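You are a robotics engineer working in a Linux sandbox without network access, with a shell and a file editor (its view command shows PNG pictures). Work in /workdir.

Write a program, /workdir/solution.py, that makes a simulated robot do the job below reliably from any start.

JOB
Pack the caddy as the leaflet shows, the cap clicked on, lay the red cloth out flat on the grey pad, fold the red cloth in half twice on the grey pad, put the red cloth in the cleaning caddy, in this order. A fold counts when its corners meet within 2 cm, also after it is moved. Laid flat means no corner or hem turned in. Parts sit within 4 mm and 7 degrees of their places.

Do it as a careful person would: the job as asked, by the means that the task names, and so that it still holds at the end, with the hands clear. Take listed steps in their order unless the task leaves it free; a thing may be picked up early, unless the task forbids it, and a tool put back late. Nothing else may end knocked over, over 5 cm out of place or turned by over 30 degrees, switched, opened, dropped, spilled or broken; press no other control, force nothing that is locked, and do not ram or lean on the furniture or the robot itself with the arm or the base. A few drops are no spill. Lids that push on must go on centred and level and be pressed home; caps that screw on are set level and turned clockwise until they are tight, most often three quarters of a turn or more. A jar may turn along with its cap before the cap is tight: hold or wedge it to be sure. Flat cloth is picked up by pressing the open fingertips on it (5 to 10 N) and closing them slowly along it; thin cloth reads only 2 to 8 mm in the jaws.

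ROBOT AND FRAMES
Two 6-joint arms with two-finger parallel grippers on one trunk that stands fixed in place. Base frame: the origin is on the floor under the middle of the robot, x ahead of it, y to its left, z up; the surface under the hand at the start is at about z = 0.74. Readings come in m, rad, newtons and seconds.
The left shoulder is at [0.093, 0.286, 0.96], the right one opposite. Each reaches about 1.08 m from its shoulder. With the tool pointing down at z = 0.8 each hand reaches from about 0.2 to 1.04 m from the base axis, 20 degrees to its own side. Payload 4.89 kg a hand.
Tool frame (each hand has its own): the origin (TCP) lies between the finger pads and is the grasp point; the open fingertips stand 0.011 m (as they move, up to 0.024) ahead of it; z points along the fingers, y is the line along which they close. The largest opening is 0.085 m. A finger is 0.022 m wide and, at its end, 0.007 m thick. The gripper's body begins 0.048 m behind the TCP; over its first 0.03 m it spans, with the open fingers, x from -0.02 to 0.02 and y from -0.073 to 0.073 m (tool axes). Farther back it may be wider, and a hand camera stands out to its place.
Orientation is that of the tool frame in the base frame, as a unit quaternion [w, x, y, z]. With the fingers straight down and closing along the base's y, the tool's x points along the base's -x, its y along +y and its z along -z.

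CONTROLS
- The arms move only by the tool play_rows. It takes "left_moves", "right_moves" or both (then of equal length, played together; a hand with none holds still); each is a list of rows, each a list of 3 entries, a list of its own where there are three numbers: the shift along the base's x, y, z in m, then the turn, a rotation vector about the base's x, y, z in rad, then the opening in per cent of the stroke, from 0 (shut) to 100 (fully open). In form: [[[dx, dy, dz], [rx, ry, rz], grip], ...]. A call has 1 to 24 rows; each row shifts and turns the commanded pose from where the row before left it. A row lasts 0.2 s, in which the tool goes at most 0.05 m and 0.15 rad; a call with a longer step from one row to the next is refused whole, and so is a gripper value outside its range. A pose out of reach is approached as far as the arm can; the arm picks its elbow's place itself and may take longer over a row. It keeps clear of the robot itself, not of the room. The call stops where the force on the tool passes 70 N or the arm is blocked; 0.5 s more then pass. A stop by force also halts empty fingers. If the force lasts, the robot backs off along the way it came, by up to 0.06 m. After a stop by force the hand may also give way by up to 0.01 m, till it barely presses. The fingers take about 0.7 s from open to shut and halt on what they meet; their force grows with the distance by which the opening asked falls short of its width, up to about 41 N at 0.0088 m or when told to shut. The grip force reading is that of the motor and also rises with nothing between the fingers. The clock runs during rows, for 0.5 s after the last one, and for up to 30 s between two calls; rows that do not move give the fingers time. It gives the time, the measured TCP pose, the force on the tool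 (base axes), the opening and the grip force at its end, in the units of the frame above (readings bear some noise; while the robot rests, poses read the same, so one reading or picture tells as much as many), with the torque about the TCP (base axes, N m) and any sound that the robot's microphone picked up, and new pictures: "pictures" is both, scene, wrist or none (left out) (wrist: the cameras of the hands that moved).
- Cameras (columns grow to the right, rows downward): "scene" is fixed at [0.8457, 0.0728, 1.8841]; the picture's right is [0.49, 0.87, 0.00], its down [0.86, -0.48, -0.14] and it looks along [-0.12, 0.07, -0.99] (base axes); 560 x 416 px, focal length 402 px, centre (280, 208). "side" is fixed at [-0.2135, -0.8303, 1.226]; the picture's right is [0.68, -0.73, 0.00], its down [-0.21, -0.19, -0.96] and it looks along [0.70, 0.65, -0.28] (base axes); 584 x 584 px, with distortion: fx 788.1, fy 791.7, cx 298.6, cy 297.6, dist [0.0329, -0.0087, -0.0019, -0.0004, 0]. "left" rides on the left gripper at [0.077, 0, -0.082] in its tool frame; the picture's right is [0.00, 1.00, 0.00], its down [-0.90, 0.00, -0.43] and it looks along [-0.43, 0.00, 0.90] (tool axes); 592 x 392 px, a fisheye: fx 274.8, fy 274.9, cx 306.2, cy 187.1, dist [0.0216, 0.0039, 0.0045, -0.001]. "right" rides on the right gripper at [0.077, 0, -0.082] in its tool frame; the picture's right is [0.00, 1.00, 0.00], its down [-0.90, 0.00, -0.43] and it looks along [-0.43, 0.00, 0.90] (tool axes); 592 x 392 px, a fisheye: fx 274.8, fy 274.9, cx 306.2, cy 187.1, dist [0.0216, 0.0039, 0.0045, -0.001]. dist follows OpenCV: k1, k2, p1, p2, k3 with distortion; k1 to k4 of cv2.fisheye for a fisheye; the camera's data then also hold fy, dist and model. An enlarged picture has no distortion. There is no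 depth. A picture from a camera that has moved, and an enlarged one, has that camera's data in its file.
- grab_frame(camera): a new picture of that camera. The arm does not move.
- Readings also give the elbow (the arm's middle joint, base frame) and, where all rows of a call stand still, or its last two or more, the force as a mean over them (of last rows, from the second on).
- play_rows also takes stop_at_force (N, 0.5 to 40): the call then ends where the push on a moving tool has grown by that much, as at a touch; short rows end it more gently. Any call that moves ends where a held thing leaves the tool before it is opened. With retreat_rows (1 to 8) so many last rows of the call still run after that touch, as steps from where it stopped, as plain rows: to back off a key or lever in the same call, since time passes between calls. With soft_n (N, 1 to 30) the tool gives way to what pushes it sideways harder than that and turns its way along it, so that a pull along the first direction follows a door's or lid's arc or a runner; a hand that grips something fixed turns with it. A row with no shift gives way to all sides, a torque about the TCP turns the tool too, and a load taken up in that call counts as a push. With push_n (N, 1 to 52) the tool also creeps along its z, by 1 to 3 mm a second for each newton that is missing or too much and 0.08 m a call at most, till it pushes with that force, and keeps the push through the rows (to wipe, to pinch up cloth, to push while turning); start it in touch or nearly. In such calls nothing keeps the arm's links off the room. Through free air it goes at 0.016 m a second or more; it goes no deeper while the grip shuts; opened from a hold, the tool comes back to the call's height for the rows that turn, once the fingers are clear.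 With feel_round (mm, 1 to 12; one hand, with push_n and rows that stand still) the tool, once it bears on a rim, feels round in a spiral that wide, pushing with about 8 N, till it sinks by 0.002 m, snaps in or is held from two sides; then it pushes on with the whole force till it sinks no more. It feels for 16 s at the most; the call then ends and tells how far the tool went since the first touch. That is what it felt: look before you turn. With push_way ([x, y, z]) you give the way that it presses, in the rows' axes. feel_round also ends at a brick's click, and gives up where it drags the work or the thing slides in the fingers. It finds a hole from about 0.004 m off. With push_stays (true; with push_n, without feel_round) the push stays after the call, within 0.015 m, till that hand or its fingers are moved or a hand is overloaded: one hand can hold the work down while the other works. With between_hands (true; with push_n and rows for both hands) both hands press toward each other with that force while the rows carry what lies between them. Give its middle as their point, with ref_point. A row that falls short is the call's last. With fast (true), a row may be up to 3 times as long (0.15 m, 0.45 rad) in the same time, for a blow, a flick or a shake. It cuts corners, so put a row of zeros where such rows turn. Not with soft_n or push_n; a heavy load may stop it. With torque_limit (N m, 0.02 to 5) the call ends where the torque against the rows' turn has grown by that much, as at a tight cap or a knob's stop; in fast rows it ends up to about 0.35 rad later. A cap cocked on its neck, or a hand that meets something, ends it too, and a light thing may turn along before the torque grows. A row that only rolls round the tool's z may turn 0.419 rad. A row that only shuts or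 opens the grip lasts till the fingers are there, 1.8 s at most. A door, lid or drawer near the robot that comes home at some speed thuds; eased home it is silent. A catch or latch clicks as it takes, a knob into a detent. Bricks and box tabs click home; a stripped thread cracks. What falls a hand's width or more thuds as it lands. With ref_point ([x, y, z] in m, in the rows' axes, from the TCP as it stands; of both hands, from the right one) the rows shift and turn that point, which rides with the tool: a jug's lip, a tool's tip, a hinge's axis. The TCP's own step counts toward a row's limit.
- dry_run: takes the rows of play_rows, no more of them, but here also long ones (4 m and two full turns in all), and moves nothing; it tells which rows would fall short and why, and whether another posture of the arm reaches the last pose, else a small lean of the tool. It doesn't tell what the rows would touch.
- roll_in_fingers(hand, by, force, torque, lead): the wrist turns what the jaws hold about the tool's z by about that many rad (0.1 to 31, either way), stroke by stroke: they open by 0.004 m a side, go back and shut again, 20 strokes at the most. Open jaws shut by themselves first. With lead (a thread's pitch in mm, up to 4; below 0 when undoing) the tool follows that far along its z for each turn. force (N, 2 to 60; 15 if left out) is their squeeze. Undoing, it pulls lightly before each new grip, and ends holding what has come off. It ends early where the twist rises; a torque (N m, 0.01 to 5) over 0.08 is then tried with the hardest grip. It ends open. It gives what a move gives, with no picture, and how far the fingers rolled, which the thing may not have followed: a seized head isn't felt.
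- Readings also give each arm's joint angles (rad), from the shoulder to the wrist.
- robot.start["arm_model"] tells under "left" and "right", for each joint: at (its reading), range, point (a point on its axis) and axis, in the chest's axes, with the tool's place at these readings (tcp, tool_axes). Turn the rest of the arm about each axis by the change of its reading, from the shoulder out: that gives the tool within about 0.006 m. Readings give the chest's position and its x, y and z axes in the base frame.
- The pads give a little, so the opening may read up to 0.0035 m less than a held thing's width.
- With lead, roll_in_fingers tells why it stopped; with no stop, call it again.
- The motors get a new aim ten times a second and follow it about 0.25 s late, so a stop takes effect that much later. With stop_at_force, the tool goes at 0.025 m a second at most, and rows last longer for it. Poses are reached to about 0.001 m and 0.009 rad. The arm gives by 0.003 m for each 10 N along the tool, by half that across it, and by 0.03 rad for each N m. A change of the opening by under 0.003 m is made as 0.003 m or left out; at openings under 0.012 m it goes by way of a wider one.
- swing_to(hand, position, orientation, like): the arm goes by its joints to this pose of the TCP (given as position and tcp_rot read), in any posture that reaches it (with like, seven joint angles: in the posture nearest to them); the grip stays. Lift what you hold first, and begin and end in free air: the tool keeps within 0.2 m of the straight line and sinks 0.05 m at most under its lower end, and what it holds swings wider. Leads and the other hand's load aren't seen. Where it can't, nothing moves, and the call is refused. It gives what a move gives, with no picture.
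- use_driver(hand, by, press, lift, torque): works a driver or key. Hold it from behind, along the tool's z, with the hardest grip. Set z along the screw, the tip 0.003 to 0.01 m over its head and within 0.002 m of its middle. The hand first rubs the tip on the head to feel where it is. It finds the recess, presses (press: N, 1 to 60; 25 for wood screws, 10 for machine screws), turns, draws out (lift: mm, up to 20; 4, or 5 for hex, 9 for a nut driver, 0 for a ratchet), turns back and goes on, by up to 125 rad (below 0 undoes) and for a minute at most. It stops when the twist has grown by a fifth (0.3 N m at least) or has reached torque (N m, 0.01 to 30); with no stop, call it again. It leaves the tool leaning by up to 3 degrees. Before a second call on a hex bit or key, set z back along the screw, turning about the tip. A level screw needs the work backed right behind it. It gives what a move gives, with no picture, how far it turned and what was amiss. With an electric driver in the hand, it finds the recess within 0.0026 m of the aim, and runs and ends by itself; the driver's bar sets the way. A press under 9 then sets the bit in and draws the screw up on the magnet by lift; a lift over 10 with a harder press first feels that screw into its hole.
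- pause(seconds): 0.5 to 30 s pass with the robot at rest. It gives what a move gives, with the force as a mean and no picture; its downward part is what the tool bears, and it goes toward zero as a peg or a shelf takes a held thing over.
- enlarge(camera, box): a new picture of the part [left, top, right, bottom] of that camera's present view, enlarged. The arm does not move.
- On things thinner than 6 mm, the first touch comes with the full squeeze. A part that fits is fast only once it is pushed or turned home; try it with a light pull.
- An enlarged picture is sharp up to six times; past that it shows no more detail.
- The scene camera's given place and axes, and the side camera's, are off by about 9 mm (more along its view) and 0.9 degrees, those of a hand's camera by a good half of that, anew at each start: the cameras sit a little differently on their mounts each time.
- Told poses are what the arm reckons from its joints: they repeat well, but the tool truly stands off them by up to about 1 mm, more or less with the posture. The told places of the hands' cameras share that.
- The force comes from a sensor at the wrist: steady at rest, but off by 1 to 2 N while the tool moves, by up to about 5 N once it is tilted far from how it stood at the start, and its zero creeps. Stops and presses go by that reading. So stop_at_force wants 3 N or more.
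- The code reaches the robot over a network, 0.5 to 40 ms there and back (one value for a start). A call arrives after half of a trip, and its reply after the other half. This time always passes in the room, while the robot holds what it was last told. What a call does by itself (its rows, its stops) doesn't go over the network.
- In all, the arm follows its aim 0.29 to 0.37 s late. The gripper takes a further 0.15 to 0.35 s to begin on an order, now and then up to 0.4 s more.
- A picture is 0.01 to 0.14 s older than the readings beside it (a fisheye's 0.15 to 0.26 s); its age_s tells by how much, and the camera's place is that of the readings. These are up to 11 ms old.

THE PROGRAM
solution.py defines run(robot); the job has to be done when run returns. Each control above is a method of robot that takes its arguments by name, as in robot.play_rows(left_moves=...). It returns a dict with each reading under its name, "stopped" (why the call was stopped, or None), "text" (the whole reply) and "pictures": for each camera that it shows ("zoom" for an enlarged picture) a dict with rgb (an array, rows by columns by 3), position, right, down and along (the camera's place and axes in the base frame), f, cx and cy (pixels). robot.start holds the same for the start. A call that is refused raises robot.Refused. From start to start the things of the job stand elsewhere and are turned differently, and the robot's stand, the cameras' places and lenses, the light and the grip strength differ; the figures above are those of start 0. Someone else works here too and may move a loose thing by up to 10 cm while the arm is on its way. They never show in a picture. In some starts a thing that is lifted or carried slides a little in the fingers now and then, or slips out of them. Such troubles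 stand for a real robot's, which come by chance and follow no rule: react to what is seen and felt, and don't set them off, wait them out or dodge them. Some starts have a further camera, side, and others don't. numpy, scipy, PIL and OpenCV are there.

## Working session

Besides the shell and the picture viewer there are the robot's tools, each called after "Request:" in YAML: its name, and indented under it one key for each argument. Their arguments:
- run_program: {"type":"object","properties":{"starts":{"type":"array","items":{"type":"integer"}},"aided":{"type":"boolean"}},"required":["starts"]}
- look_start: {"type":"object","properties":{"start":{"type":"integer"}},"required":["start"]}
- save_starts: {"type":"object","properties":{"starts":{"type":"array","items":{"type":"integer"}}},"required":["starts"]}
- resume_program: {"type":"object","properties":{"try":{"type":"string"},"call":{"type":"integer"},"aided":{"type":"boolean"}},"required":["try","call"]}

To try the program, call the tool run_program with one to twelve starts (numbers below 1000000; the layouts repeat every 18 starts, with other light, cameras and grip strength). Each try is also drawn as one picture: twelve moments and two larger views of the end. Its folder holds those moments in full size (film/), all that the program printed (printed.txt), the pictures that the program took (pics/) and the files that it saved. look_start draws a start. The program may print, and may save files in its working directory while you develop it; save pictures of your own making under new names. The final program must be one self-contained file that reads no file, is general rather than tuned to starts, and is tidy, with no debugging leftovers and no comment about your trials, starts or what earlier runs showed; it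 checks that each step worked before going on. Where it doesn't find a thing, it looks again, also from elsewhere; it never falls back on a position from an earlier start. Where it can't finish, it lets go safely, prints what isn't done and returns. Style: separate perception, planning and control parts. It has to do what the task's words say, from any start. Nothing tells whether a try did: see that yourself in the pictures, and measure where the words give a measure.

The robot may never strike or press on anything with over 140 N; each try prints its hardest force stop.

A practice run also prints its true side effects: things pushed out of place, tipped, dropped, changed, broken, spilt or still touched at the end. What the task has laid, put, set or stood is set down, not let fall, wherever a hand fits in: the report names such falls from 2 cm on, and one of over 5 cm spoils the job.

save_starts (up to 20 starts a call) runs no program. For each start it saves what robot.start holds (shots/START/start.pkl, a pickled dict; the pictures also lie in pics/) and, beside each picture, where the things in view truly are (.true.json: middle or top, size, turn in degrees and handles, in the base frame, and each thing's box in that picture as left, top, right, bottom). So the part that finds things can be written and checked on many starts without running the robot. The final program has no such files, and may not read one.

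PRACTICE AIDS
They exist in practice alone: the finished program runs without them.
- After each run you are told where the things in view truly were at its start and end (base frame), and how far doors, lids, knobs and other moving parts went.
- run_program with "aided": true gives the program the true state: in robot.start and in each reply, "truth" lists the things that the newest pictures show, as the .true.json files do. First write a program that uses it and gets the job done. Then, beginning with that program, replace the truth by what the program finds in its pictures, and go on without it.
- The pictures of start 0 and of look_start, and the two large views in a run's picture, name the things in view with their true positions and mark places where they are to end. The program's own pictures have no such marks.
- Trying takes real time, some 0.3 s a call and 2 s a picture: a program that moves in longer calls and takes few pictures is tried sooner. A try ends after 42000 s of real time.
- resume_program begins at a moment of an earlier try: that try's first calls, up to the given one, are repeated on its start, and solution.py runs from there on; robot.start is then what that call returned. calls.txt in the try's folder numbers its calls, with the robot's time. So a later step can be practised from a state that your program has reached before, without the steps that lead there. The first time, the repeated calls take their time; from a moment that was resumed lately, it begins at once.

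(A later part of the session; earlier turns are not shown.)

View /workdir/runs/047_start36/film.png

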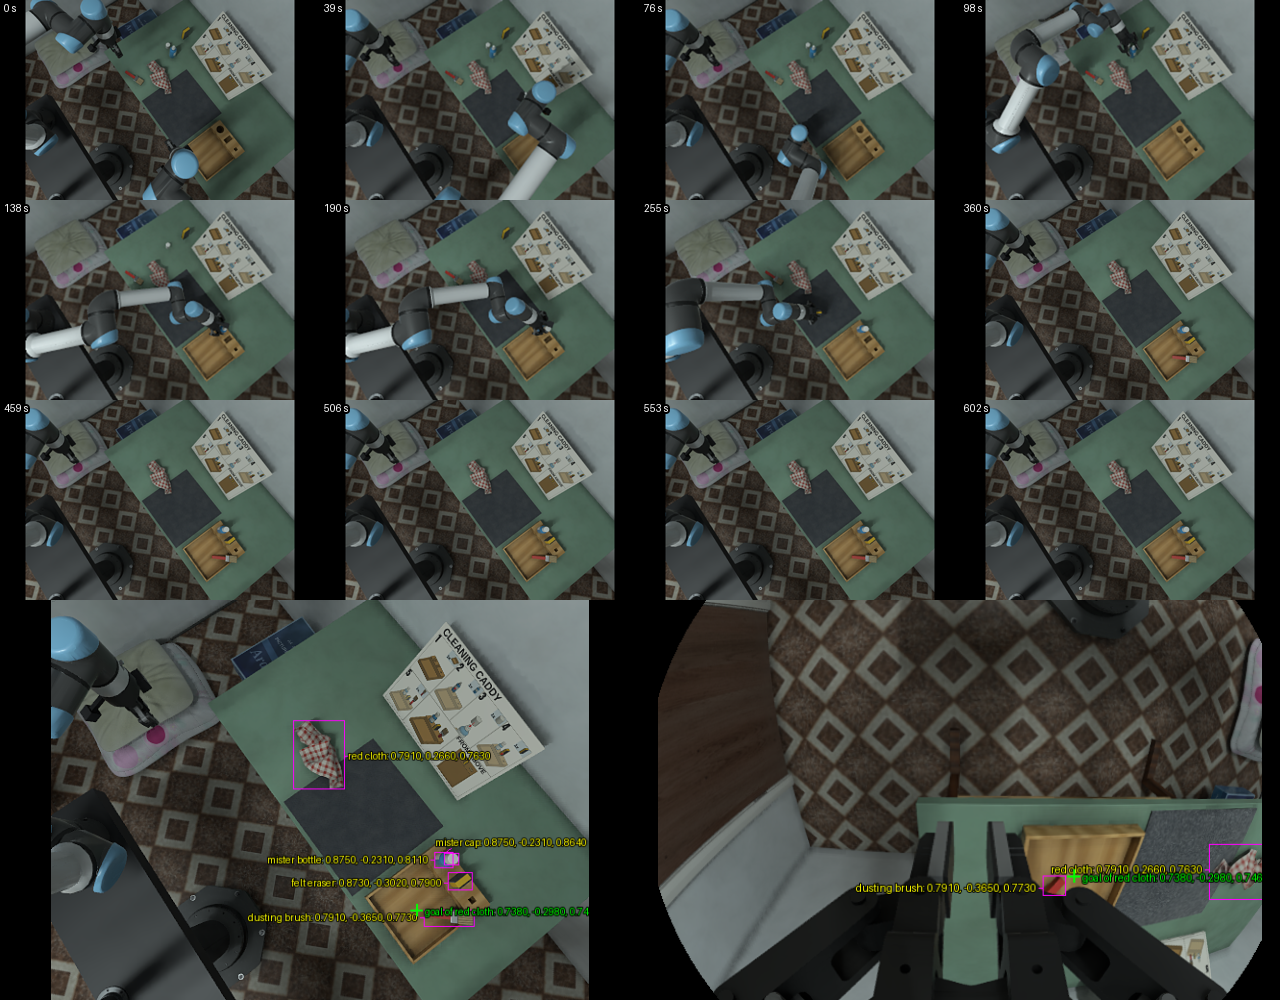

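```bash
cd /workdir/runs; sed -n '/CHECKPOINT begin/,/CHECKPOINT eraser/p' 047_start46/log.txt | grep -v "spot .* scene\|^overview" | awk '/^    (felt|dusting|mister cap)/ && !show {next} /CHECKPOINT bottle/ {show=1} {print}' | cut -c1-185 | head -210
```

```text
CHECKPOINT begin t 74.3 pics 12 real 103
    t78.0 15  r [ 0.45   -0.4991  1.0497] gap 0.0 gf 15 F [ 0.2  0.  -0.9]  
    mister bottle err [2.  0.4 0.3] tilt 0.0/0 
mister bottle left [0.906  0.3814 0.8033] [ 0.8733 -0.2284  0.811 ] 3.3 0.042 0.019
    t86.3 16  l [0.9109 0.4371 0.9086] gap 62.3 gf 0 F [ 1.  -1.5 -2.5]  
  check mister bottle 0.85 err [-0.7  2.4  0.3] tilt 0.0/0
  joint 2 err [-0.5  2.1  0.3] tilt 0.0/0
    t88.5 2  l [0.9077 0.4385 0.8624] gap 62.3 gf 0 F [ 0.7 -2.  -1.9]  
  check mister bottle 0.85 err [-0.9  2.5  0.3] tilt 0.0/0
  joint 3 err [-0.8  2.3  0.3] tilt 0.0/0
    t90.4 1  l [0.9069 0.4315 0.8553] gap 62.3 gf 0 F [ 1.3 -1.5 -2.3]  
    t93.6 13 {'stop_at_force': 8.0} l [0.9035 0.3849 0.8176] gap 62.3 gf 0 F [ 1.2 -1.9 -1.6]  
    t95.7 1  l [0.903  0.3841 0.8179] gap 40.3 gf 19 F [ 1.  -1.7 -1.9]  
  held mister bottle err [-1.   2.3  0.3] tilt 0.3/0
    t97.1 4  l [0.9032 0.3846 0.8622] gap 40.3 gf 19 F [ 1.2 -1.6 -3.3]  
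    t101.8 20  l [ 0.8727 -0.2285  0.898 ] gap 33.9 gf 0 F [ 0.7 -1.2 -3. ] STOP stopped in row 20 (left hand): the held thing left the tool; the commanded pose is now the measured one 
TROUBLE stopped in row 20 (left hand): the held thing left the tool; the commanded pose is now the measured one
    t103.0 1  l [ 0.8728 -0.228   0.8984] gap 49.3 gf 0 F [ 0.8 -1.1 -3.4]  
    t104.5 4  l [ 0.8455 -0.1813  0.9434] gap 49.3 gf 0 F [ 0.9 -1.5 -3.4]  
    t109.3 21  l [0.4507 0.4978 1.0501] gap 49.3 gf 0 F [-0.1  0.   0.4]  
    mister bottle err [-30.8   2.    0.3] tilt 90.0/90 
mister bottle right [ 0.9442 -0.213   0.7613] [ 0.7192 -0.0052  0.7653] 3.5 0.042 0.019
    t118.5 16  r [ 0.9323 -0.2103  0.9074] gap 62.3 gf 0 F [ 0.  -0.5 -0.1]  
  check mister bottle 0.65 err [-31.1   5.5   0.3] tilt 90.0/90
  propped 0.68 err [-30.4   4.4   4.3] tilt 83.7/90
  spot mister bottle right 0.62 [ 0.9437 -0.2094  0.7613]
TROUBLE the mister bottle is not where it was seen
    t121.0 1  r [ 0.9328 -0.211   0.906 ] gap 77.1 gf 0 F [-0.2  0.6 -0.4]  
    t122.5 4  r [ 0.9134 -0.2164  0.9758] gap 77.1 gf 0 F [-0.2 -0.1  0.1]  
    t126.1 15  r [ 0.4496 -0.499   1.0489] gap 77.1 gf 0 F [ 0.4 -0.5 -0.7]  
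    mister bottle err [-30.6   3.7   0.3] tilt 90.0/90 
mister bottle right [ 0.9444 -0.2113  0.7613] [ 0.7192 -0.0052  0.7653] 3.4 0.042 0.019
    t135.2 16  r [ 0.9311 -0.2086  0.9084] gap 62.3 gf 0 F [0.4 0.1 0.2]  
  check mister bottle 0.64 err [-31.    5.4   0.3] tilt 90.0/90
  propped 0.67 err [-30.4   4.3   4.4] tilt 83.7/90
  spot mister bottle right 0.62 [ 0.9437 -0.2105  0.7613]
TROUBLE the mister bottle is not where it was seen
    t137.8 1  r [ 0.9315 -0.2096  0.9074] gap 77.1 gf 0 F [-0.1 -0.1 -0.5]  
    t139.2 4  r [ 0.9123 -0.2152  0.9774] gap 77.1 gf 0 F [ 0.6  0.1 -0.6]  
    t142.8 15  r [ 0.4498 -0.4999  1.0493] gap 77.1 gf 0 F [ 0.4 -0.3 -0.2]  
    mister bottle err [-30.6   4.1   0.3] tilt 90.0/90 
mister bottle right [ 0.9444 -0.2109  0.7613] [ 0.7192 -0.0052  0.7653] 3.4 0.042 0.019
    t151.8 16  r [ 0.932 -0.21   0.905] gap 62.3 gf 0 F [-0.2  0.1 -0.7]  
  check mister bottle 0.66 err [-31.3   5.6   0.3] tilt 90.0/90
  propped 0.7 err [-31.5   4.    6. ] tilt 82.6/90
  spot mister bottle right 0.63 [ 0.9438 -0.2093  0.7613]
TROUBLE no free way for the hand
    t154.4 1  r [ 0.9318 -0.2101  0.9055] gap 77.1 gf 0 F [-0.3  0.2  0.3]  
    t155.8 4  r [ 0.9134 -0.2149  0.975 ] gap 77.1 gf 0 F [ 0.4  0.1 -0.6]  
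    t159.5 15  r [ 0.4487 -0.4996  1.05  ] gap 77.1 gf 0 F [ 0.2 -0.2 -0.6]  
    mister bottle err [-30.6   3.8   0.3] tilt 90.0/90 
mister bottle right [ 0.9444 -0.2112  0.7613] [ 0.7192 -0.0052  0.7653] 3.4 0.042 0.019
    t169.1 16  r [ 0.9326 -0.21    0.9054] gap 62.3 gf 0 F [ 0.2 -0.1 -0.5]  
  check mister bottle 0.66 err [-31.2   5.4   0.3] tilt 90.0/90
  propped 0.68 err [-30.6   4.2   4.3] tilt 83.5/90
  spot mister bottle right 0.57 [ 0.9383 -0.2093  0.7613]
TROUBLE no free way for the hand
    t171.8 1  r [ 0.9326 -0.21    0.9066] gap 77.1 gf 0 F [ 0.  -0.3  0.5]  
    t173.2 4  r [ 0.9133 -0.2151  0.9763] gap 77.1 gf 0 F [ 0.6 -0.5 -1.1]  
    t176.9 15  r [ 0.4492 -0.4995  1.0495] gap 77.1 gf 0 F [ 0.3  0.3 -0.3]  
    mister bottle err [-30.7   3.8   0.3] tilt 90.0/90 
mister bottle right [ 0.9443 -0.2112  0.7613] [ 0.7192 -0.0052  0.7653] 3.4 0.042 0.019
    t186.4 16  r [ 0.9322 -0.2098  0.905 ] gap 62.3 gf 0 F [ 0.2 -0.4  0. ]  
  check mister bottle 0.65 err [-30.9   5.4   0.3] tilt 90.0/90
  propped 0.69 err [-30.3   4.2   4.1] tilt 83.8/90
  spot mister bottle right 0.63 [ 0.944  -0.2094  0.7613]
TROUBLE no free way for the hand
    t189.1 1  r [ 0.9323 -0.2102  0.9057] gap 77.1 gf 0 F [ 0.4 -0.6 -0.4]  
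    t190.5 4  r [ 0.9123 -0.215   0.9753] gap 77.1 gf 0 F [-0.1 -0.5 -0.5]  
    t194.2 15  r [ 0.45   -0.4999  1.0502] gap 77.1 gf 0 F [ 0.9  0.1 -0.4]  
    mister bottle err [-30.9   2.    0.3] tilt 90.0/90 
mister bottle right [ 0.9441 -0.213   0.7613] [ 0.7192 -0.0052  0.7653] 3.5 0.042 0.019
    t203.4 16  r [ 0.932  -0.2102  0.9064] gap 62.3 gf 0 F [ 0.2  0.2 -0.1]  
  check mister bottle 0.66 err [-31.3   5.4   0.3] tilt 90.0/90
  propped 0.69 err [-31.4   4.4   6.1] tilt 83.0/90
  spot mister bottle right 0.65 [ 0.9434 -0.2094  0.7613]
    t205.7 2  r [ 0.9317 -0.2077  0.8345] gap 62.3 gf 0 F [ 0.3  0.  -0.2]  
  check mister bottle 0.7 err [-37.6   5.7   0.3] tilt 90.0/90
  joint 1 err [-37.    5.5   0.3] tilt 90.0/90
    t207.6 1  r [ 0.9259 -0.2079  0.8234] gap 62.3 gf 0 F [ 0.3  0.7 -0.8]  
    t209.6 12 {'stop_at_force': 8.0} r [ 0.9263 -0.2076  0.8002] gap 62.3 gf 1 F [-0.5  0.6  1. ] STOP stopped in row 8 (right hand): the force on the tool changed by as much as was ask
TROUBLE the fingers met something on their way to the mister bottle
    t210.8 1  r [ 0.9265 -0.2077  0.7997] gap 77.1 gf 0 F [-0.4 -0.8  0.1]  
    t212.3 4  r [ 0.9263 -0.2077  0.8694] gap 77.7 gf 0 F [ 0.9 -0.7  0.6]  
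    t217.0 16  r [ 0.4505 -0.5006  1.0502] gap 77.1 gf 0 F [ 0.   1.  -0.3]  
    mister bottle err [-31.    2.9   0.3] tilt 90.0/90 
mister bottle right [ 0.944  -0.2141  0.7613] [ 0.7192 -0.0052  0.7653] 3.4 0.042 0.019
    t226.9 16  r [ 0.9314 -0.2118  0.9077] gap 62.3 gf 0 F [-0.1 -1.  -0.7]  
  check mister bottle 0.7 err [-31.7   4.4   0.3] tilt 90.0/90
  joint 2 err [-31.5   4.    0.3] tilt 90.0/90
    t229.2 2  r [ 0.9311 -0.2116  0.8333] gap 62.3 gf 0 F [ 0.4  0.1 -0.5]  
  check mister bottle 0.75 err [-37.6   5.1   0.3] tilt 90.0/90
  joint 1 err [-36.6   5.    0.3] tilt 90.0/90
    t232.0 1  r [ 0.926 -0.21   0.823] gap 62.3 gf 0 F [ 0.3 -0.7  1. ]  
    t235.0 12 {'stop_at_force': 8.0} r [ 0.9275 -0.2099  0.7637] gap 62.3 gf 0 F [ 0.7  0.  -0.5]  
    t237.2 1  r [ 0.9275 -0.2099  0.7638] gap 40.0 gf 19 F [ 0.3  0.3 -0.4]  
  held mister bottle err [-36.6   5.4   0.3] tilt 89.8/90
    t238.6 4  r [ 0.9269 -0.2102  0.8082] gap 40.0 gf 18 F [-0.1  0.  -1.6]  
    t240.9 9  r [ 0.7099 -0.011   0.8142] gap 33.9 gf 0 F [ 0.2 -0.5 -0.6] STOP stopped in row 9 (right hand): the held thing left the tool; the commanded pose is now the measured one 
TROUBLE stopped in row 9 (right hand): the held thing left the tool; the commanded pose is now the measured one
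    t242.2 1  r [ 0.7098 -0.0112  0.8142] gap 48.7 gf 0 F [-0.1  0.1  0. ]  
    t243.6 4  r [ 0.7093 -0.0112  0.8838] gap 48.7 gf 0 F [ 0.6 -0.8 -0.6]  
    t247.4 16  r [ 0.4499 -0.4996  1.0502] gap 48.7 gf 0 F [ 0.2 -0.2 -0.2]  
    t254.0 13  r [ 0.8206 -0.2372  0.9384] gap 84.7 gf 0 F [ 1.1  0.2 -1.2]  
  caddy 0.99 err [-1.2  0.6  0.7] yaw -0.3/-90.0
  seated mister bottle [np.float64(0.0), np.float64(0.0), np.float64(0.02)] [0. 0. 0.] 0.0 err [  62.2 -159.    46.7] tilt 0.0/90
    t259.3 13  r [ 0.45   -0.4987  1.0498] gap 84.7 gf 0 F [-0.2  0.1  0. ]  
  on the caddy 0.93 err [-1.  -1.3  4.2] tilt 82.1/90
    t264.6 15  r [ 0.762  -0.0855  0.8947] gap 84.7 gf 0 F [ 0.5 -0.1 -0.3]  
  from aside 0.88 err [-0.5 -1.1  2.4] tilt 88.3/90
mister bottle right [ 0.8115 -0.0691  0.7674] [ 0.7192 -0.0052  0.7653] 2.3 0.042 0.019
    t270.8 3  r [ 0.825  -0.0659  0.908 ] gap 62.1 gf 0 F [-0.1 -0.3 -0.3]  
  check mister bottle 0.84 err [-0.8 -0.5  2.4] tilt 88.3/90
  joint 3 err [-0.6 -0.8  2.4] tilt 88.3/90
    t273.1 2  r [ 0.8252 -0.0666  0.839 ] gap 62.1 gf 0 F [ 0.4 -0.1  0. ]  
  check mister bottle 0.79 err [-1.3 -0.6  2.4] tilt 88.3/90
  joint 3 err [-0.8 -0.7  2.4] tilt 88.3/90
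    t275.0 1  r [ 0.825  -0.0663  0.8299] gap 62.1 gf 0 F [-0.4  0.5  0.5]  
    t278.2 13 {'stop_at_force': 8.0} r [ 0.8224 -0.0658  0.7699] gap 62.1 gf 0 F [-0.3 -0.2 -0.2]  
    t280.2 1  r [ 0.8225 -0.0659  0.7701] gap 40.0 gf 19 F [0.  0.3 0.9]  
  held mister bottle err [-0.8 -0.6  2.4] tilt 88.6/90
    t281.6 4  r [ 0.8224 -0.0657  0.815 ] gap 40.0 gf 18 F [-0.1  0.7 -1. ]  
    t284.6 11  r [ 0.7247 -0.0153  0.8128] gap 40.0 gf 19 F [ 0.2  0.2 -1.5]  
    t287.2 10 {'stop_at_force': 4.0} r [ 0.725  -0.0151  0.7728] gap 40.0 gf 18 F [ 0.1  0.5 -1.4]  
    t288.5 8 {'stop_at_force': 3.0} r [ 0.7251 -0.0152  0.7714] gap 40.0 gf 19 F [0.8 0.  0.6] STOP stopped in row 4 (right hand): the force on the tool changed by as much as was asked;
    t289.9 1  r [ 0.725  -0.0151  0.7714] gap 62.3 gf 0 F [0.  0.7 0.2]  
    t291.3 4  r [ 0.724  -0.0152  0.8414] gap 62.3 gf 0 F [0.1 0.2 0.3]  
mister bottle right [ 0.7192 -0.0052  0.7653] [ 0.8742 -0.227   0.8117] 3.4 0.042 0.013
    t295.3 8  r [ 0.7552 -0.0672  0.9087] gap 62.3 gf 0 F [ 0.7 -0.4  0.2]  
  check mister bottle 0.84 err [ 0.3 -0.7  0.3] tilt 90.0/90
  joint 1 err [ 0.4 -0.7  0.3] tilt 90.0/90
    t297.8 3  r [ 0.755  -0.0696  0.815 ] gap 62.3 gf 0 F [ 1.3 -0.9  0.4]  
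  check mister bottle 0.81 err [ 0.3 -0.   0.3] tilt 90.0/90
  joint 2 err [ 0.4 -0.7  0.3] tilt 90.0/90
    t300.7 1  r [ 0.7536 -0.0633  0.8094] gap 62.3 gf 0 F [ 1.  -0.6 -0.8]  
    t303.9 13 {'stop_at_force': 8.0} r [ 0.7303 -0.0227  0.7707] gap 62.3 gf 0 F [ 0.6 -1.3  0.6]  
    t305.9 1  r [ 0.7303 -0.0227  0.7708] gap 40.0 gf 18 F [ 0.9 -1.9  0.7]  
  held mister bottle err [ 0.9 -0.4  0.3] tilt 89.8/90
    t307.3 4  r [ 0.7299 -0.0227  0.8153] gap 40.0 gf 19 F [-0.3 -2.  -1.1]  
    t312.1 20  r [ 0.8684 -0.2276  0.8995] gap 40.0 gf 19 F [ 1.7 -1.  -3.1]  
  caddy 1.0 err [-1.5  1.   0.1] yaw -0.4/-90.0
    t313.9 1  r [ 0.8685 -0.2259  0.8943] gap 40.0 gf 19 F [ 1.7 -0.5 -2.3]  
    t316.0 7 {'stop_at_force': 4.0} r [ 0.8684 -0.2268  0.8692] gap 40.0 gf 19 F [ 1.6  0.1 -3.1]  
    t318.4 9 {'stop_at_force': 4.0} r [ 0.8683 -0.2268  0.8554] gap 40.0 gf 19 F [ 1.6 -0.2 -1.6]  
  lowered False 25.5
    t320.0 5 {'stop_at_force': 12.0} r [ 0.8688 -0.227   0.8354] gap 40.0 gf 20 F [ 1.5 -1.  -2.8]  
    t322.3 7 {'stop_at_force': 8.0} r [ 0.8688 -0.2263  0.831 ] gap 40.0 gf 19 F [ 1.  -0.7 -2.3] STOP stopped in row 7 (right hand): the force on the tool changed by as much as was ask
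  down 1.1
    t323.5 1  r [ 0.8688 -0.2263  0.831 ] gap 55.7 gf 0 F [ 0.9 -0.7 -2.2]  
    t325.1 4  r [ 0.8236 -0.2268  0.8844] gap 55.7 gf 0 F [ 1.4 -1.2 -1.4]  
    t326.7 5  r [ 0.8212 -0.2336  0.9369] gap 85.3 gf 0 F [ 0.6 -0.5  0. ]  
  caddy 0.82 err [-1.3  0.3  0.6] yaw -0.3/-90.0
  seated mister bottle [np.float64(0.79), np.float64(0.8), np.float64(0.38)] [0.5552 0.414  0.0818] 0.005 err [-0.5  0.2  0.7] tilt 0.3/0
CHECKPOINT bottle t 327.7 pics 101 real 546
    t331.3 13  r [ 0.4493 -0.5001  1.0504] gap 85.3 gf 0 F [0.3 0.  0. ]  
    felt eraser err [ 2.  -1.5  0.8] tilt 0.0/0 
    dusting brush err [0.7 4.3 0.3] tilt 90.0/90 
    mister cap err [ 1.4 -0.2  0.3] tilt 0.0/0
    t336.1 10  l [0.7487 0.4491 0.8753] gap 85.3 gf 0 F [-0.8 -1.   0.4]  
  check mister cap 0.99 err [ 0.3 -0.4  0.3] tilt 0.0/0
  joint 2 err [ 1.  -0.4  0.3] tilt 0.0/0
  hollow 0.02 0.97
mister cap left [0.742  0.4466 0.7563] [ 0.8731 -0.2285  0.8639] 4.3 0.029 0.008
    t341.4 9  l [0.7814 0.4994 0.9083] gap 49.3 gf 0 F [ 0.2 -2.6 -0.6]  
  check mister cap 0.81 err [1.1 1.  0.3] tilt 0.0/0
  joint 3 err [ 1.  -0.   0.3] tilt 0.0/0
    t343.7 3  l [0.7805 0.4986 0.8128] gap 49.3 gf 0 F [ 0.1 -2.4 -0.6]  
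  check mister cap 0.0 err [-41.  -85.    0.3] tilt 0.0/0
  propped 0.76 err [-41.4 -85.   -2.5] tilt 0.6/0
  spot mister cap left 0.66 [0.858  0.2136 0.7548]
    t345.9 1  l [0.7753 0.4934 0.8031] gap 49.3 gf 0 F [ 0.6 -2.4 -0.6]  
    t348.9 12 {'stop_at_force': 8.0} l [0.7493 0.4559 0.7648] gap 49.3 gf 0 F [ 0.2 -2.4 -0.3]  
    t350.3 1  l [0.7493 0.4559 0.7648] gap 23.2 gf 0 F [ 0.4 -2.5 -0.5]  
  held mister cap err [-40.6 -85.6  -2.5] tilt 0.8/0
TROUBLE the fingers do not hold the mister cap
    t351.5 1  l [0.7493 0.4559 0.7648] gap 38.0 gf 0 F [ 0.3 -2.4 -0.4]  
    t352.9 4  l [0.7806 0.4998 0.8096] gap 38.0 gf 0 F [-0.5 -2.5 -0.7]  
    t356.9 12  l [0.4517 0.5003 1.0494] gap 38.0 gf 0 F [-1.2 -0.3 -0.5]  
    felt eraser err [ 2.  -1.5  0.8] tilt 0.0/0 
    dusting brush err [0.7 4.3 0.3] tilt 90.0/90 
    mister cap err [1.5 0.4 0.3] tilt 0.0/0
    t362.6 11  l [0.7889 0.5345 0.8766] gap 85.3 gf 0 F [-0.6 -0.6 -0.7]  
  check mister cap 0.98 err [-0.2  0.3  0.3] tilt 0.0/0
  joint 2 err [1.  0.4 0.3] tilt 0.0/0
  hollow 0.02 0.97
mister cap left [0.784  0.5324 0.7563] [ 0.8731 -0.2285  0.8638] 4.3 0.029 0.008
    t368.0 12  l [0.7986 0.5956 0.9088] gap 49.3 gf 0 F [ 0.5 -2.3 -2.3]  
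  check mister cap 0.88 err [-0.5  2.3  0.3] tilt 0.0/0
  joint 3 err [0.2 0.5 0.3] tilt 0.0/0
    t370.5 3  l [0.797  0.5964 0.8123] gap 49.3 gf 0 F [ 0.2 -2.1 -2. ]  
  check mister cap 0.85 err [-1.   3.1  0.3] tilt 0.0/0
  joint 3 err [-0.7  2.1  0.3] tilt 0.0/0
    t372.4 1  l [0.7941 0.5906 0.8063] gap 49.3 gf 0 F [ 0.6 -2.2 -1.9]  
    t375.8 13 {'stop_at_force': 8.0} l [0.7853 0.5449 0.769 ] gap 49.3 gf 0 F [ 0.6 -2.1 -1.9]  
    t378.7 1  l [0.7854 0.545  0.769 ] gap 28.7 gf 19 F [ 0.  -2.6  0.9]  
  held mister cap err [-0.1  2.   0.3] tilt 0.1/0
    t380.1 4  l [0.7855 0.5449 0.8129] gap 28.7 gf 19 F [ 0.6 -2.1 -2.6]  
    t385.4 22  l [ 0.8674 -0.2202  0.9377] gap 28.4 gf 19 F [ 0.7 -1.3 -3.9]  
  caddy 0.91 err [-2.3  3.1 -0.5] yaw -0.2/-90.0
    t387.2 1  l [ 0.8672 -0.2146  0.9321] gap 28.4 gf 19 F [ 0.3 -1.4 -3.8]  
    t389.3 7 {'stop_at_force': 4.0} l [ 0.8676 -0.2144  0.906 ] gap 28.4 gf 20 F [ 0.8 -1.1 -3.5]  
    t391.5 8 {'stop_at_force': 4.0} l [ 0.8676 -0.2142  0.8946] gap 28.4 gf 19 F [ 0.7 -1.4 -3.8]  
  lowered False 18.4
    t392.9 4 {'stop_at_force': 12.0} l [ 0.8676 -0.2143  0.882 ] gap 28.4 gf 20 F [ 0.6 -1.4 -4.1]  
    t394.9 7 {'stop_at_force': 8.0} l [ 0.8682 -0.2144  0.8771] gap 28.7 gf 19 F [ 0.8 -1.9  3.3]  
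  down 0.9
    t396.5 1  l [ 0.8679 -0.2144  0.8767] gap 43.5 gf 0 F [ 0.4 -1.7 -3.5]  
    t398.0 4  l [ 0.8402 -0.1679  0.9176] gap 43.5 gf 0 F [ 1.4 -1.  -4. ]  
    t402.8 21  l [0.4494 0.4994 1.0489] gap 43.5 gf 0 F [-0.5 -0.1 -0.4]  
    t406.1 13  r [ 0.821  -0.2318  0.9895] gap 85.3 gf 0 F [ 0.5 -0.6  0.1]  
```

```bash
cd /workdir/runs; for n in 40 46; do echo == $n; grep -n "TROUBLE afresh the robot" -B22 047_start$n/log.txt | cut -c1-230 | head -24; done; grep -n "84 N" -B14 -A6 047_start40/log.txt | cut -c1-260 | head -60
```

```text
== 40
709-SHEET 49  area 0.255 true 0.27 [[664, -148, 752], [660, -137, 752], [660, -148, 748], [655, -142, 750]] hems ['150/119', '148/118', '135/113', '150/86'] t1374 real 6308
710-  QUAD [[800, -110], [758, 33], [613, -8], [656, -150]] len [149. 150. 149. 150.] blunt [10.  3.  3.  5.] ragged 8
711-FOLD 2 pairs 01 12 12 12 23 8 30 11 02 6 13 7
712-CHECKPOINT fold2 t 1373.7 pics 131 real 6308
713-  corners off 0.002176193877204277
714-    t1379.1 20  l [ 0.7979 -0.0327  0.8007] gap 69.9 gf 0 F [ 1.4 -0.3  2. ]  ['stops so far: 1, the hardest at 84 N']
715-    t1381.2 4 {'stop_at_force': 5.0} l [ 0.7992 -0.0326  0.7632] gap 69.9 gf 0 F [0.4 0.6 2.1]  ['stops so far: 1, the hardest at 84 N']
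716-    t1383.1 6 {'push_n': 3.0} l [ 0.7991 -0.0325  0.7615] gap 69.9 gf 0 F [1.  0.1 1.9]  ['stops so far: 1, the hardest at 84 N']
717-    t1384.9 6 {'push_n': 3.0} l [ 0.7992 -0.0326  0.7606] gap 69.9 gf 0 F [ 0.8 -0.1  1.8]  ['stops so far: 1, the hardest at 84 N']
718-    t1386.7 6 {'push_n': 3.0} l [ 0.7991 -0.0325  0.7602] gap 69.9 gf 1 F [0.6 0.6 3.3]  ['stops so far: 1, the hardest at 84 N']
719-  press left F 3.3 off -23 z 0.7443
720-    t1390.5 16  l [ 0.7246 -0.0355  0.7602] gap 69.9 gf 1 F [1.3 0.4 2. ]  ['stops so far: 1, the hardest at 84 N']
721-  SHOT shoved 0.26 [[592, -137, 749], [590, -128, 749], [590, -139, 745], [584, -133, 746]] 0.772 ['l gap 69.9 gf 0', 'r gap 22.4 gf 0']
722-    t1392.4 1  l [ 0.7321 -0.0357  0.7625] gap 69.9 gf 0 F [0.8 0.1 1.4]  ['stops so far: 1, the hardest at 84 N']
723-    t1393.2 1  l [ 0.7324 -0.0369  0.8028] gap 69.9 gf 0 F [0.7 0.2 1.2]  ['stops so far: 1, the hardest at 84 N']
724-    t1397.5 18  l [0.4498 0.4993 1.0491] gap 69.9 gf 0 F [ 0.6 -0.4  1.4]  ['stops so far: 1, the hardest at 84 N']
725-overview caddy err [-0.5 -0.6 -0.8] yaw 0.1/-90.0 heap (array([ 0.66  , -0.055 ,  0.7696]), array([0.0775, 0.0575, 0.03  ]))
726-SHEET 50  area 0.207 true 0.26 [[592, -137, 749], [590, -128, 749], [590, -139, 745], [584, -133, 746]] hems ['137/109', '107/75', '114/31'] t1398 real 6400
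727-  QUAD [[727, -116], [703, 30], [596, 16], [596, -139]] len [148. 107. 155. 132.] blunt [10.  1.  0.  0.] ragged 8
728-  jut 0.01922984077307921
729-    t1403.8 22  r [ 0.5365 -0.1382  0.7788] gap 50.4 gf 0 F [-0.2 -1.7  1.4]  ['right hand out of reach, approached as far as the arm can: row 19 (row 19: joint 4 at its end (1 is at the shoulder); short by 0.008 m and 0.035 r
730-    t1404.7 6 {'stop_at_force': 6.0} r [ 0.5396 -0.1344  0.7758] gap 50.4 gf 0 F [-0.7 -1.9  1.6]  ['right hand out of reach, approached as far as the arm can: row 1 (row 1: joint 4 at its end (1 is at the shoulder); short by 
731:TROUBLE afresh the robot refused a move: row 1 steps farther than a row can; nothing moved
== 46
622-SHEET 14  area 0.255 true 0.27 [[652, -141, 753], [653, -139, 761], [647, -149, 745], [645, -140, 748]] hems ['152/122', '147/118', '149/84', '147/73'] t897 real 2564
623-  QUAD [[791, -109], [749, 34], [606, -6], [645, -147]] len [149. 148. 147. 150.] blunt [3. 1. 3. 1.] ragged 4
624-SHEET 15  area 0.255 true 0.27 [[652, -141, 753], [653, -139, 761], [647, -149, 745], [645, -140, 748]] hems ['152/122', '147/118', '149/84', '147/73'] t897 real 2564
625-  QUAD [[791, -109], [749, 34], [606, -6], [645, -147]] len [149. 148. 147. 150.] blunt [3. 1. 3. 1.] ragged 4
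626-FOLD 2 pairs 01 8 12 20 23 10 30 9 02 12 13 15
627-CHECKPOINT fold2 t 897.3 pics 182 real 2564
628-  corners off 0.0019780144021493934
629-    t902.4 19  l [ 0.7887 -0.0326  0.8009] gap 69.9 gf 0 F [-0.6 -0.9  0.2]  
630-    t904.5 4 {'stop_at_force': 5.0} l [ 0.7905 -0.0311  0.7639] gap 69.9 gf 0 F [-0.4 -1.1  0.1]  
631-    t906.4 6 {'push_n': 3.0} l [ 0.7906 -0.0312  0.7594] gap 70.5 gf 1 F [-0.4 -1.3  4.2]  
632-  press left F 4.2 off 59 z 0.7437
633-    t910.2 16  l [ 0.7247 -0.0348  0.7595] gap 70.5 gf 1 F [ 1.1 -0.8  3. ]  
634-  SHOT shoved 0.26 [[585, -130, 746], [585, -128, 754], [582, -137, 739], [580, -129, 740]] 0.763 ['l gap 70.5 gf 1', 'r gap 21.5 gf 0']
635-    t912.0 1  l [ 0.7314 -0.0352  0.7604] gap 69.9 gf 0 F [-0.6 -1.2  0.1]  
636-    t912.8 1  l [ 0.7314 -0.0348  0.8017] gap 69.9 gf 0 F [-0.3 -1.6 -0.4]  
637-    t917.1 18  l [0.4506 0.4995 1.0506] gap 69.9 gf 0 F [-0.7 -1.3 -0.2]  
638-overview caddy err [-2.1 -1.3 -0.1] yaw -0.1/-90.0 heap (array([ 0.6556, -0.0483,  0.7703]), array([0.061 , 0.0701, 0.03  ]))
639-SHEET 16  area 0.208 true 0.26 [[586, -130, 746], [585, -128, 754], [582, -137, 739], [580, -129, 740]] hems ['148/110', '111/84', '134/55'] t918 real 2623
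640-  QUAD [[725, -114], [703, 32], [594, 16], [593, -134]] len [148. 110. 151. 134.] blunt [3. 2. 0. 0.] ragged 3
641-  jut 0.02002330086346546
642-    t923.5 22  r [ 0.5352 -0.1304  0.7756] gap 49.6 gf 0 F [ 3.7 -2.3 -2.5]  ['right hand out of reach, approached as far as the arm can: row 20 (row 20: joint 4 at its end (1 is at the shoulder); short by 0.021 m and 0.122 ra
643-    t925.6 6 {'stop_at_force': 6.0} r [ 0.5404 -0.121   0.77  ] gap 49.6 gf 0 F [ 2.7 -1.8 -2.9]  ['right hand out of reach, approached as far as the arm can: row 2 (row 2: joint 4 at its end (1 is at the shoulder); short by 0
644:TROUBLE afresh the robot refused a move: row 1 steps farther than a row can; nothing moved
--
386-    t698.6 4 {'stop_at_force': 5.0} r [ 0.8062 -0.047   0.7731] gap 42.4 gf 0 F [-0.2 -0.2 -0.2]  
387-    t700.4 6 {'push_n': 7.0} r [ 0.8062 -0.0467  0.7675] gap 42.9 gf 1 F [-2.  -0.5  7.4]  
388-  press right F 7.4 off -22 z 0.7461
389-    t709.7 13  l [ 0.639  -0.0491  0.7709] gap 3.9 gf 4 F [1.3 0.1 6.4] r [ 0.8072 -0.0435  0.7699] gap 4.4 gf 5 F [ 0.7 -2.1  7.2]  
390-    t711.7 4  l [ 0.6381 -0.0488  0.7861] gap 2.3 gf 26 F [ 1.3 -0.1  0.7] r [ 0.8052 -0.0424  0.7834] gap 2.3 gf 27 F [-0.4 -0.1 -0.2]  
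391-  PINCHED ['l gap 2.3 gf 26', 'r gap 2.3 gf 27']
392-    t716.5 21  l [0.9325 0.137  1.1048] gap 2.3 gf 27 F [ 0.9 -0.1  0.3] r [ 0.9355 -0.0314  1.1033] gap 2.1 gf 27 F [ 0.5 -0.6  0.5]  
393-    t721.3 52 {'stop_at_force': 3.0} l [0.9316 0.1613 1.1064] gap 2.3 gf 27 F [ 1.2 -2.1  0.5] r [ 0.938  -0.0556  1.1045] gap 2.1 gf 27 F [0.1 1.3 0.4] STOP stopped in row 14 (right hand): the force on the tool changed by as much as was asked; the command
394-  HUNG span 0.209 l gap 2.3 gf 27 corner3 in tool [-25. -10.   9.] r gap 2.1 gf 27 corner2 in tool [-20. -21. -10.] [array([ 1.2, -2.1,  0.5]), array([0.1, 1.3, 0.4])]
395-    t726.8 24  l [0.6288 0.1591 0.7819] gap 2.3 gf 27 F [ 1.2 -0.5  1.5] r [ 0.636  -0.0533  0.782 ] gap 2.1 gf 26 F [-0.1  0.2  0. ]  
396-  extent [np.float64(0.251), np.float64(0.235), np.float64(0.223)] True
397-SHEET 21  area 0.625 true 0.7 [[868, 103, 752], [849, -83, 745], [620, -78, 766], [622, 131, 753]] hems ['225/188', '201/162', '158/84'] t728 real 2890
398-  QUAD [[860, -91], [868, 145], [608, 174], [620, -95]] len [236. 262. 269. 240.] blunt [9. 6. 0. 0.] ragged 8
399-    t729.0 2  l [0.6301 0.1574 0.7779] gap 2.3 gf 27 F [-0.9 -1.3 20. ] r [ 0.6371 -0.053   0.7702] gap 2.1 gf 27 F [-0.3 -0.5  1.1]  
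400:    t730.0 8  l [0.6298 0.1581 0.7712] gap 17.7 gf 0 F [0.  0.6 4.2] r [ 0.6378 -0.0525  0.7705] gap 17.9 gf 0 F [ 0.1 -0.6  0.3] STOP stopped in row 2 (left hand): the force on the tool passed its limit at 84 N (the readings are from after the stop); the 
401:TROUBLE stopped in row 2 (left hand): the force on the tool passed its limit at 84 N (the readings are from after the stop); the commanded pose is now the measured one
402:    t731.2 1  l [0.63   0.1579 0.7708] gap 29.6 gf 0 F [1.  0.3 2.4]  ['stops so far: 1, the hardest at 84 N']
403:    t733.0 6  l [0.6295 0.1582 0.8404] gap 29.6 gf 0 F [0.3 0.2 0.8]  ['stops so far: 1, the hardest at 84 N']
404:    t736.6 14  l [0.4504 0.4999 1.05  ] gap 29.6 gf 0 F [ 0.7 -0.1  0.4]  ['stops so far: 1, the hardest at 84 N']
405:    t737.9 1  r [ 0.6379 -0.0524  0.7704] gap 29.9 gf 0 F [ 0.  -0.6 -0.3]  ['stops so far: 1, the hardest at 84 N']
406:    t739.7 6  r [ 0.6386 -0.0565  0.8405] gap 29.9 gf 0 F [ 0.1 -0.4 -0.8]  ['stops so far: 1, the hardest at 84 N']
407:    t743.1 14  r [ 0.4492 -0.4997  1.0501] gap 29.9 gf 0 F [ 0.  -0.1 -0.2]  ['stops so far: 1, the hardest at 84 N']
408-overview caddy err [-0.5 -0.6 -0.8] yaw 0.1/-90.0 heap (array([0.735 , 0.04  , 0.7696]), array([0.1275, 0.1325, 0.03  ]))
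409-SHEET 22  area 0.757 true 0.76 [[861, 96, 747], [850, -86, 745], [601, -83, 754], [612, 126, 758]] hems ['264/232', '243/181', '180/168', '257/163'] t744 real 2982
410-  QUAD [[860, -91], [868, 144], [591, 179], [607, -90]] len [235. 279. 270. 253.] blunt [9. 5. 0. 7.] ragged 14
411-  PLAN cost 0.0 way [-1. -0. -0.]  l [ 0.636 -0.056  0.746] yaw -0.16 lean 0.00 draw 3 -> [0.644 0.131 0.746] swing -1.56 lean 0.00 r [ 0.827 -0.058  0.746] yaw 0.15 lean 0.09 draw 3 -> [ 0.645 -0.06   0.746] swing -1.56 lean 0.00
412:    t749.5 17  r [ 0.8306 -0.0594  0.8078] gap 42.1 gf 0 F [-0.3 -0.2  0. ]  ['stops so far: 1, the hardest at 84 N']
413:    t754.4 17  l [ 0.6364 -0.059   0.8071] gap 41.6 gf 0 F [ 0.4 -0.4  0.5]  ['stops so far: 1, the hardest at 84 N']
414:    t756.4 4 {'stop_at_force': 5.0} l [ 0.6353 -0.0592  0.7732] gap 41.6 gf 0 F [ 0.3 -0.4  1.4]  ['stops so far: 1, the hardest at 84 N']
415:    t758.2 6 {'push_n': 7.0} l [ 0.6353 -0.0595  0.7677] gap 41.6 gf 0 F [0.2 0.3 5.7]  ['stops so far: 1, the hardest at 84 N']
416:    t760.1 6 {'push_n': 7.0} l [ 0.6353 -0.0598  0.7675] gap 42.1 gf 1 F [-0.7  0.2  8. ]  ['stops so far: 1, the hardest at 84 N']
417-  press left F 8.0 off -3 z 0.7459
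418:    t762.0 4 {'stop_at_force': 5.0} r [ 0.8294 -0.0607  0.7744] gap 42.1 gf 0 F [-0.3 -0.2 -0.3]  ['stops so far: 1, the hardest at 84 N']
419:    t763.8 6 {'push_n': 7.0} r [ 0.8306 -0.0607  0.7674] gap 42.4 gf 1 F [-1.9 -1.   7.7]  ['stops so far: 1, the hardest at 84 N']
420-  press right F 7.7 off 16 z 0.7459
421:    t775.1 13  l [ 0.636  -0.0574  0.7697] gap 3.9 gf 5 F [ 0.  -1.1  7. ] r [ 0.8306 -0.0581  0.7696] gap 3.6 gf 4 F [-0.6 -1.5  5.9]  ['stops so far: 1, the hardest at 84 N']
422:    t778.0 4  l [ 0.6352 -0.0567  0.7849] gap 2.3 gf 27 F [0.6 0.1 1.1] r [ 0.8293 -0.0579  0.7835] gap 2.9 gf 3 F [ 0.2 -0.1 -0.8]  ['stops so far: 1, the hardest at 84 N']
423-  PINCHED ['l gap 2.3 gf 27', 'r gap 2.9 gf 3']
424:    t782.9 21  l [0.9453 0.1329 1.1047] gap 2.3 gf 26 F [1.1 0.6 0.8] r [ 0.9442 -0.0627  1.1042] gap 2.9 gf 3 F [ 0.3 -0.5  0.5]  ['stops so far: 1, the hardest at 84 N']
425:    t787.0 46 {'stop_at_force': 3.0} l [0.9461 0.1516 1.1037] gap 2.3 gf 26 F [ 1.6 -1.1  0.7] r [ 0.9449 -0.0819  1.1041] gap 2.3 gf 24 F [0.4 0.9 0.5] STOP stopped in row 11 (left hand): the force on the tool changed by as much as was asked; the commande
426-  HUNG span 0.226 l gap 2.3 gf 26 corner2 in tool [ 31. -11.  -0.] r gap 2.3 gf 24 corner1 in tool [-24.  -5.  14.] [array([ 1.6, -1.1,  0.7]), array([0.4, 0.9, 0.5])]
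427:    t792.5 24  l [0.6448 0.1487 0.7814] gap 2.3 gf 26 F [ 0.6 -0.2  1.1] r [ 0.6443 -0.0761  0.7814] gap 2.3 gf 27 F [ 0.1 -0.1 -0.1]  ['stops so far: 1, the hardest at 84 N']
428-  extent [np.float64(0.296), np.float64(0.295), np.float64(0.295)] True
429-SHEET 24  area 0.779 true 0.88 [[891, -115, 749], [646, -100, 745], [635, 177, 756], [894, 178, 757]] hems ['302/288', '227/208', '187/163', '55/44'] t794 real 3240
430-  QUAD [[893, -113], [896, 179], [573, 182], [705, -110]] len [292. 323. 320. 187.] blunt [2. 2. 0. 1.] ragged 27
431:    t795.9 7  l [0.5538 0.1483 0.7695] gap 2.3 gf 26 F [ 0.5 -0.2  1.1] r [ 0.5551 -0.0771  0.7691] gap 2.3 gf 27 F [ 0.  -0.1  0.3]  ['stops so far: 1, the hardest at 84 N']
432:    t798.4 8  l [0.5521 0.1494 0.7679] gap 42.1 gf 0 F [ 0.5 -0.3  1.3] r [ 0.551  -0.0785  0.7678] gap 42.1 gf 0 F [-0.1  0.1  0.1]  ['stops so far: 1, the hardest at 84 N']
433:    t799.2 1  l [0.5514 0.1482 0.8069] gap 42.1 gf 0 F [0.3 0.1 1.4] r [ 0.5511 -0.0773  0.8067] gap 42.1 gf 0 F [-0.2 -0.1 -0.9]  ['stops so far: 1, the hardest at 84 N']
434:    t802.6 14  r [ 0.4501 -0.5001  1.0506] gap 42.1 gf 0 F [-0.2  0.1 -0.1]  ['stops so far: 1, the hardest at 84 N']
435:    t806.3 15  l [0.4492 0.5008 1.0498] gap 42.1 gf 0 F [ 0.3 -0.2  0.8]  ['stops so far: 1, the hardest at 84 N']
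436-overview caddy err [-0.5 -0.6 -0.8] yaw 0.1/-90.0 heap (array([0.7025, 0.03  , 0.7696]), array([0.1   , 0.1425, 0.03  ]))
437-SHEET 25  area 0.688 true 0.76 [[800, -114, 749], [586, -99, 668], [587, 186, 670], [803, 179, 757]] hems ['303/290', '290/270', '205/191', '203/184'] t807 real 3291
438-  QUAD [[802, -113], [804, 179], [597, 183], [597, -108]] len [292. 207. 291. 205.] blunt [2. 3. 0. 0.] ragged 4
439:    t812.5 15  l [0.7821 0.1437 0.8093] gap 0.0 gf 22 F [0.2 0.3 1.4]  ['stops so far: 1, the hardest at 84 N']
440:    t816.5 16  r [ 0.7793 -0.0775  0.8076] gap 0.0 gf 22 F [-0.1 -0.5  0.1]  ['stops so far: 1, the hardest at 84 N']
441:    t818.5 3  l [0.782  0.1443 0.7712] gap 0.0 gf 21 F [ 0.7 -0.1  1.1] r [ 0.7807 -0.0777  0.7725] gap 0.0 gf 22 F [-0.2 -0.1  0.2]  ['stops so far: 1, the hardest at 84 N']
442:    t820.3 6 {'push_n': 4.0} l [0.782  0.1443 0.7695] gap 0.0 gf 22 F [-0.4  0.3  5.1]  ['stops so far: 1, the hardest at 84 N']
443-  press left F 5.1 off -2 z 0.7455
444:    t822.2 6 {'push_n': 4.0} r [ 0.7807 -0.0777  0.769 ] gap 0.0 gf 22 F [-0.9 -0.5  3.9]  ['stops so far: 1, the hardest at 84 N']
445-  press right F 3.9 off 13 z 0.7450
```

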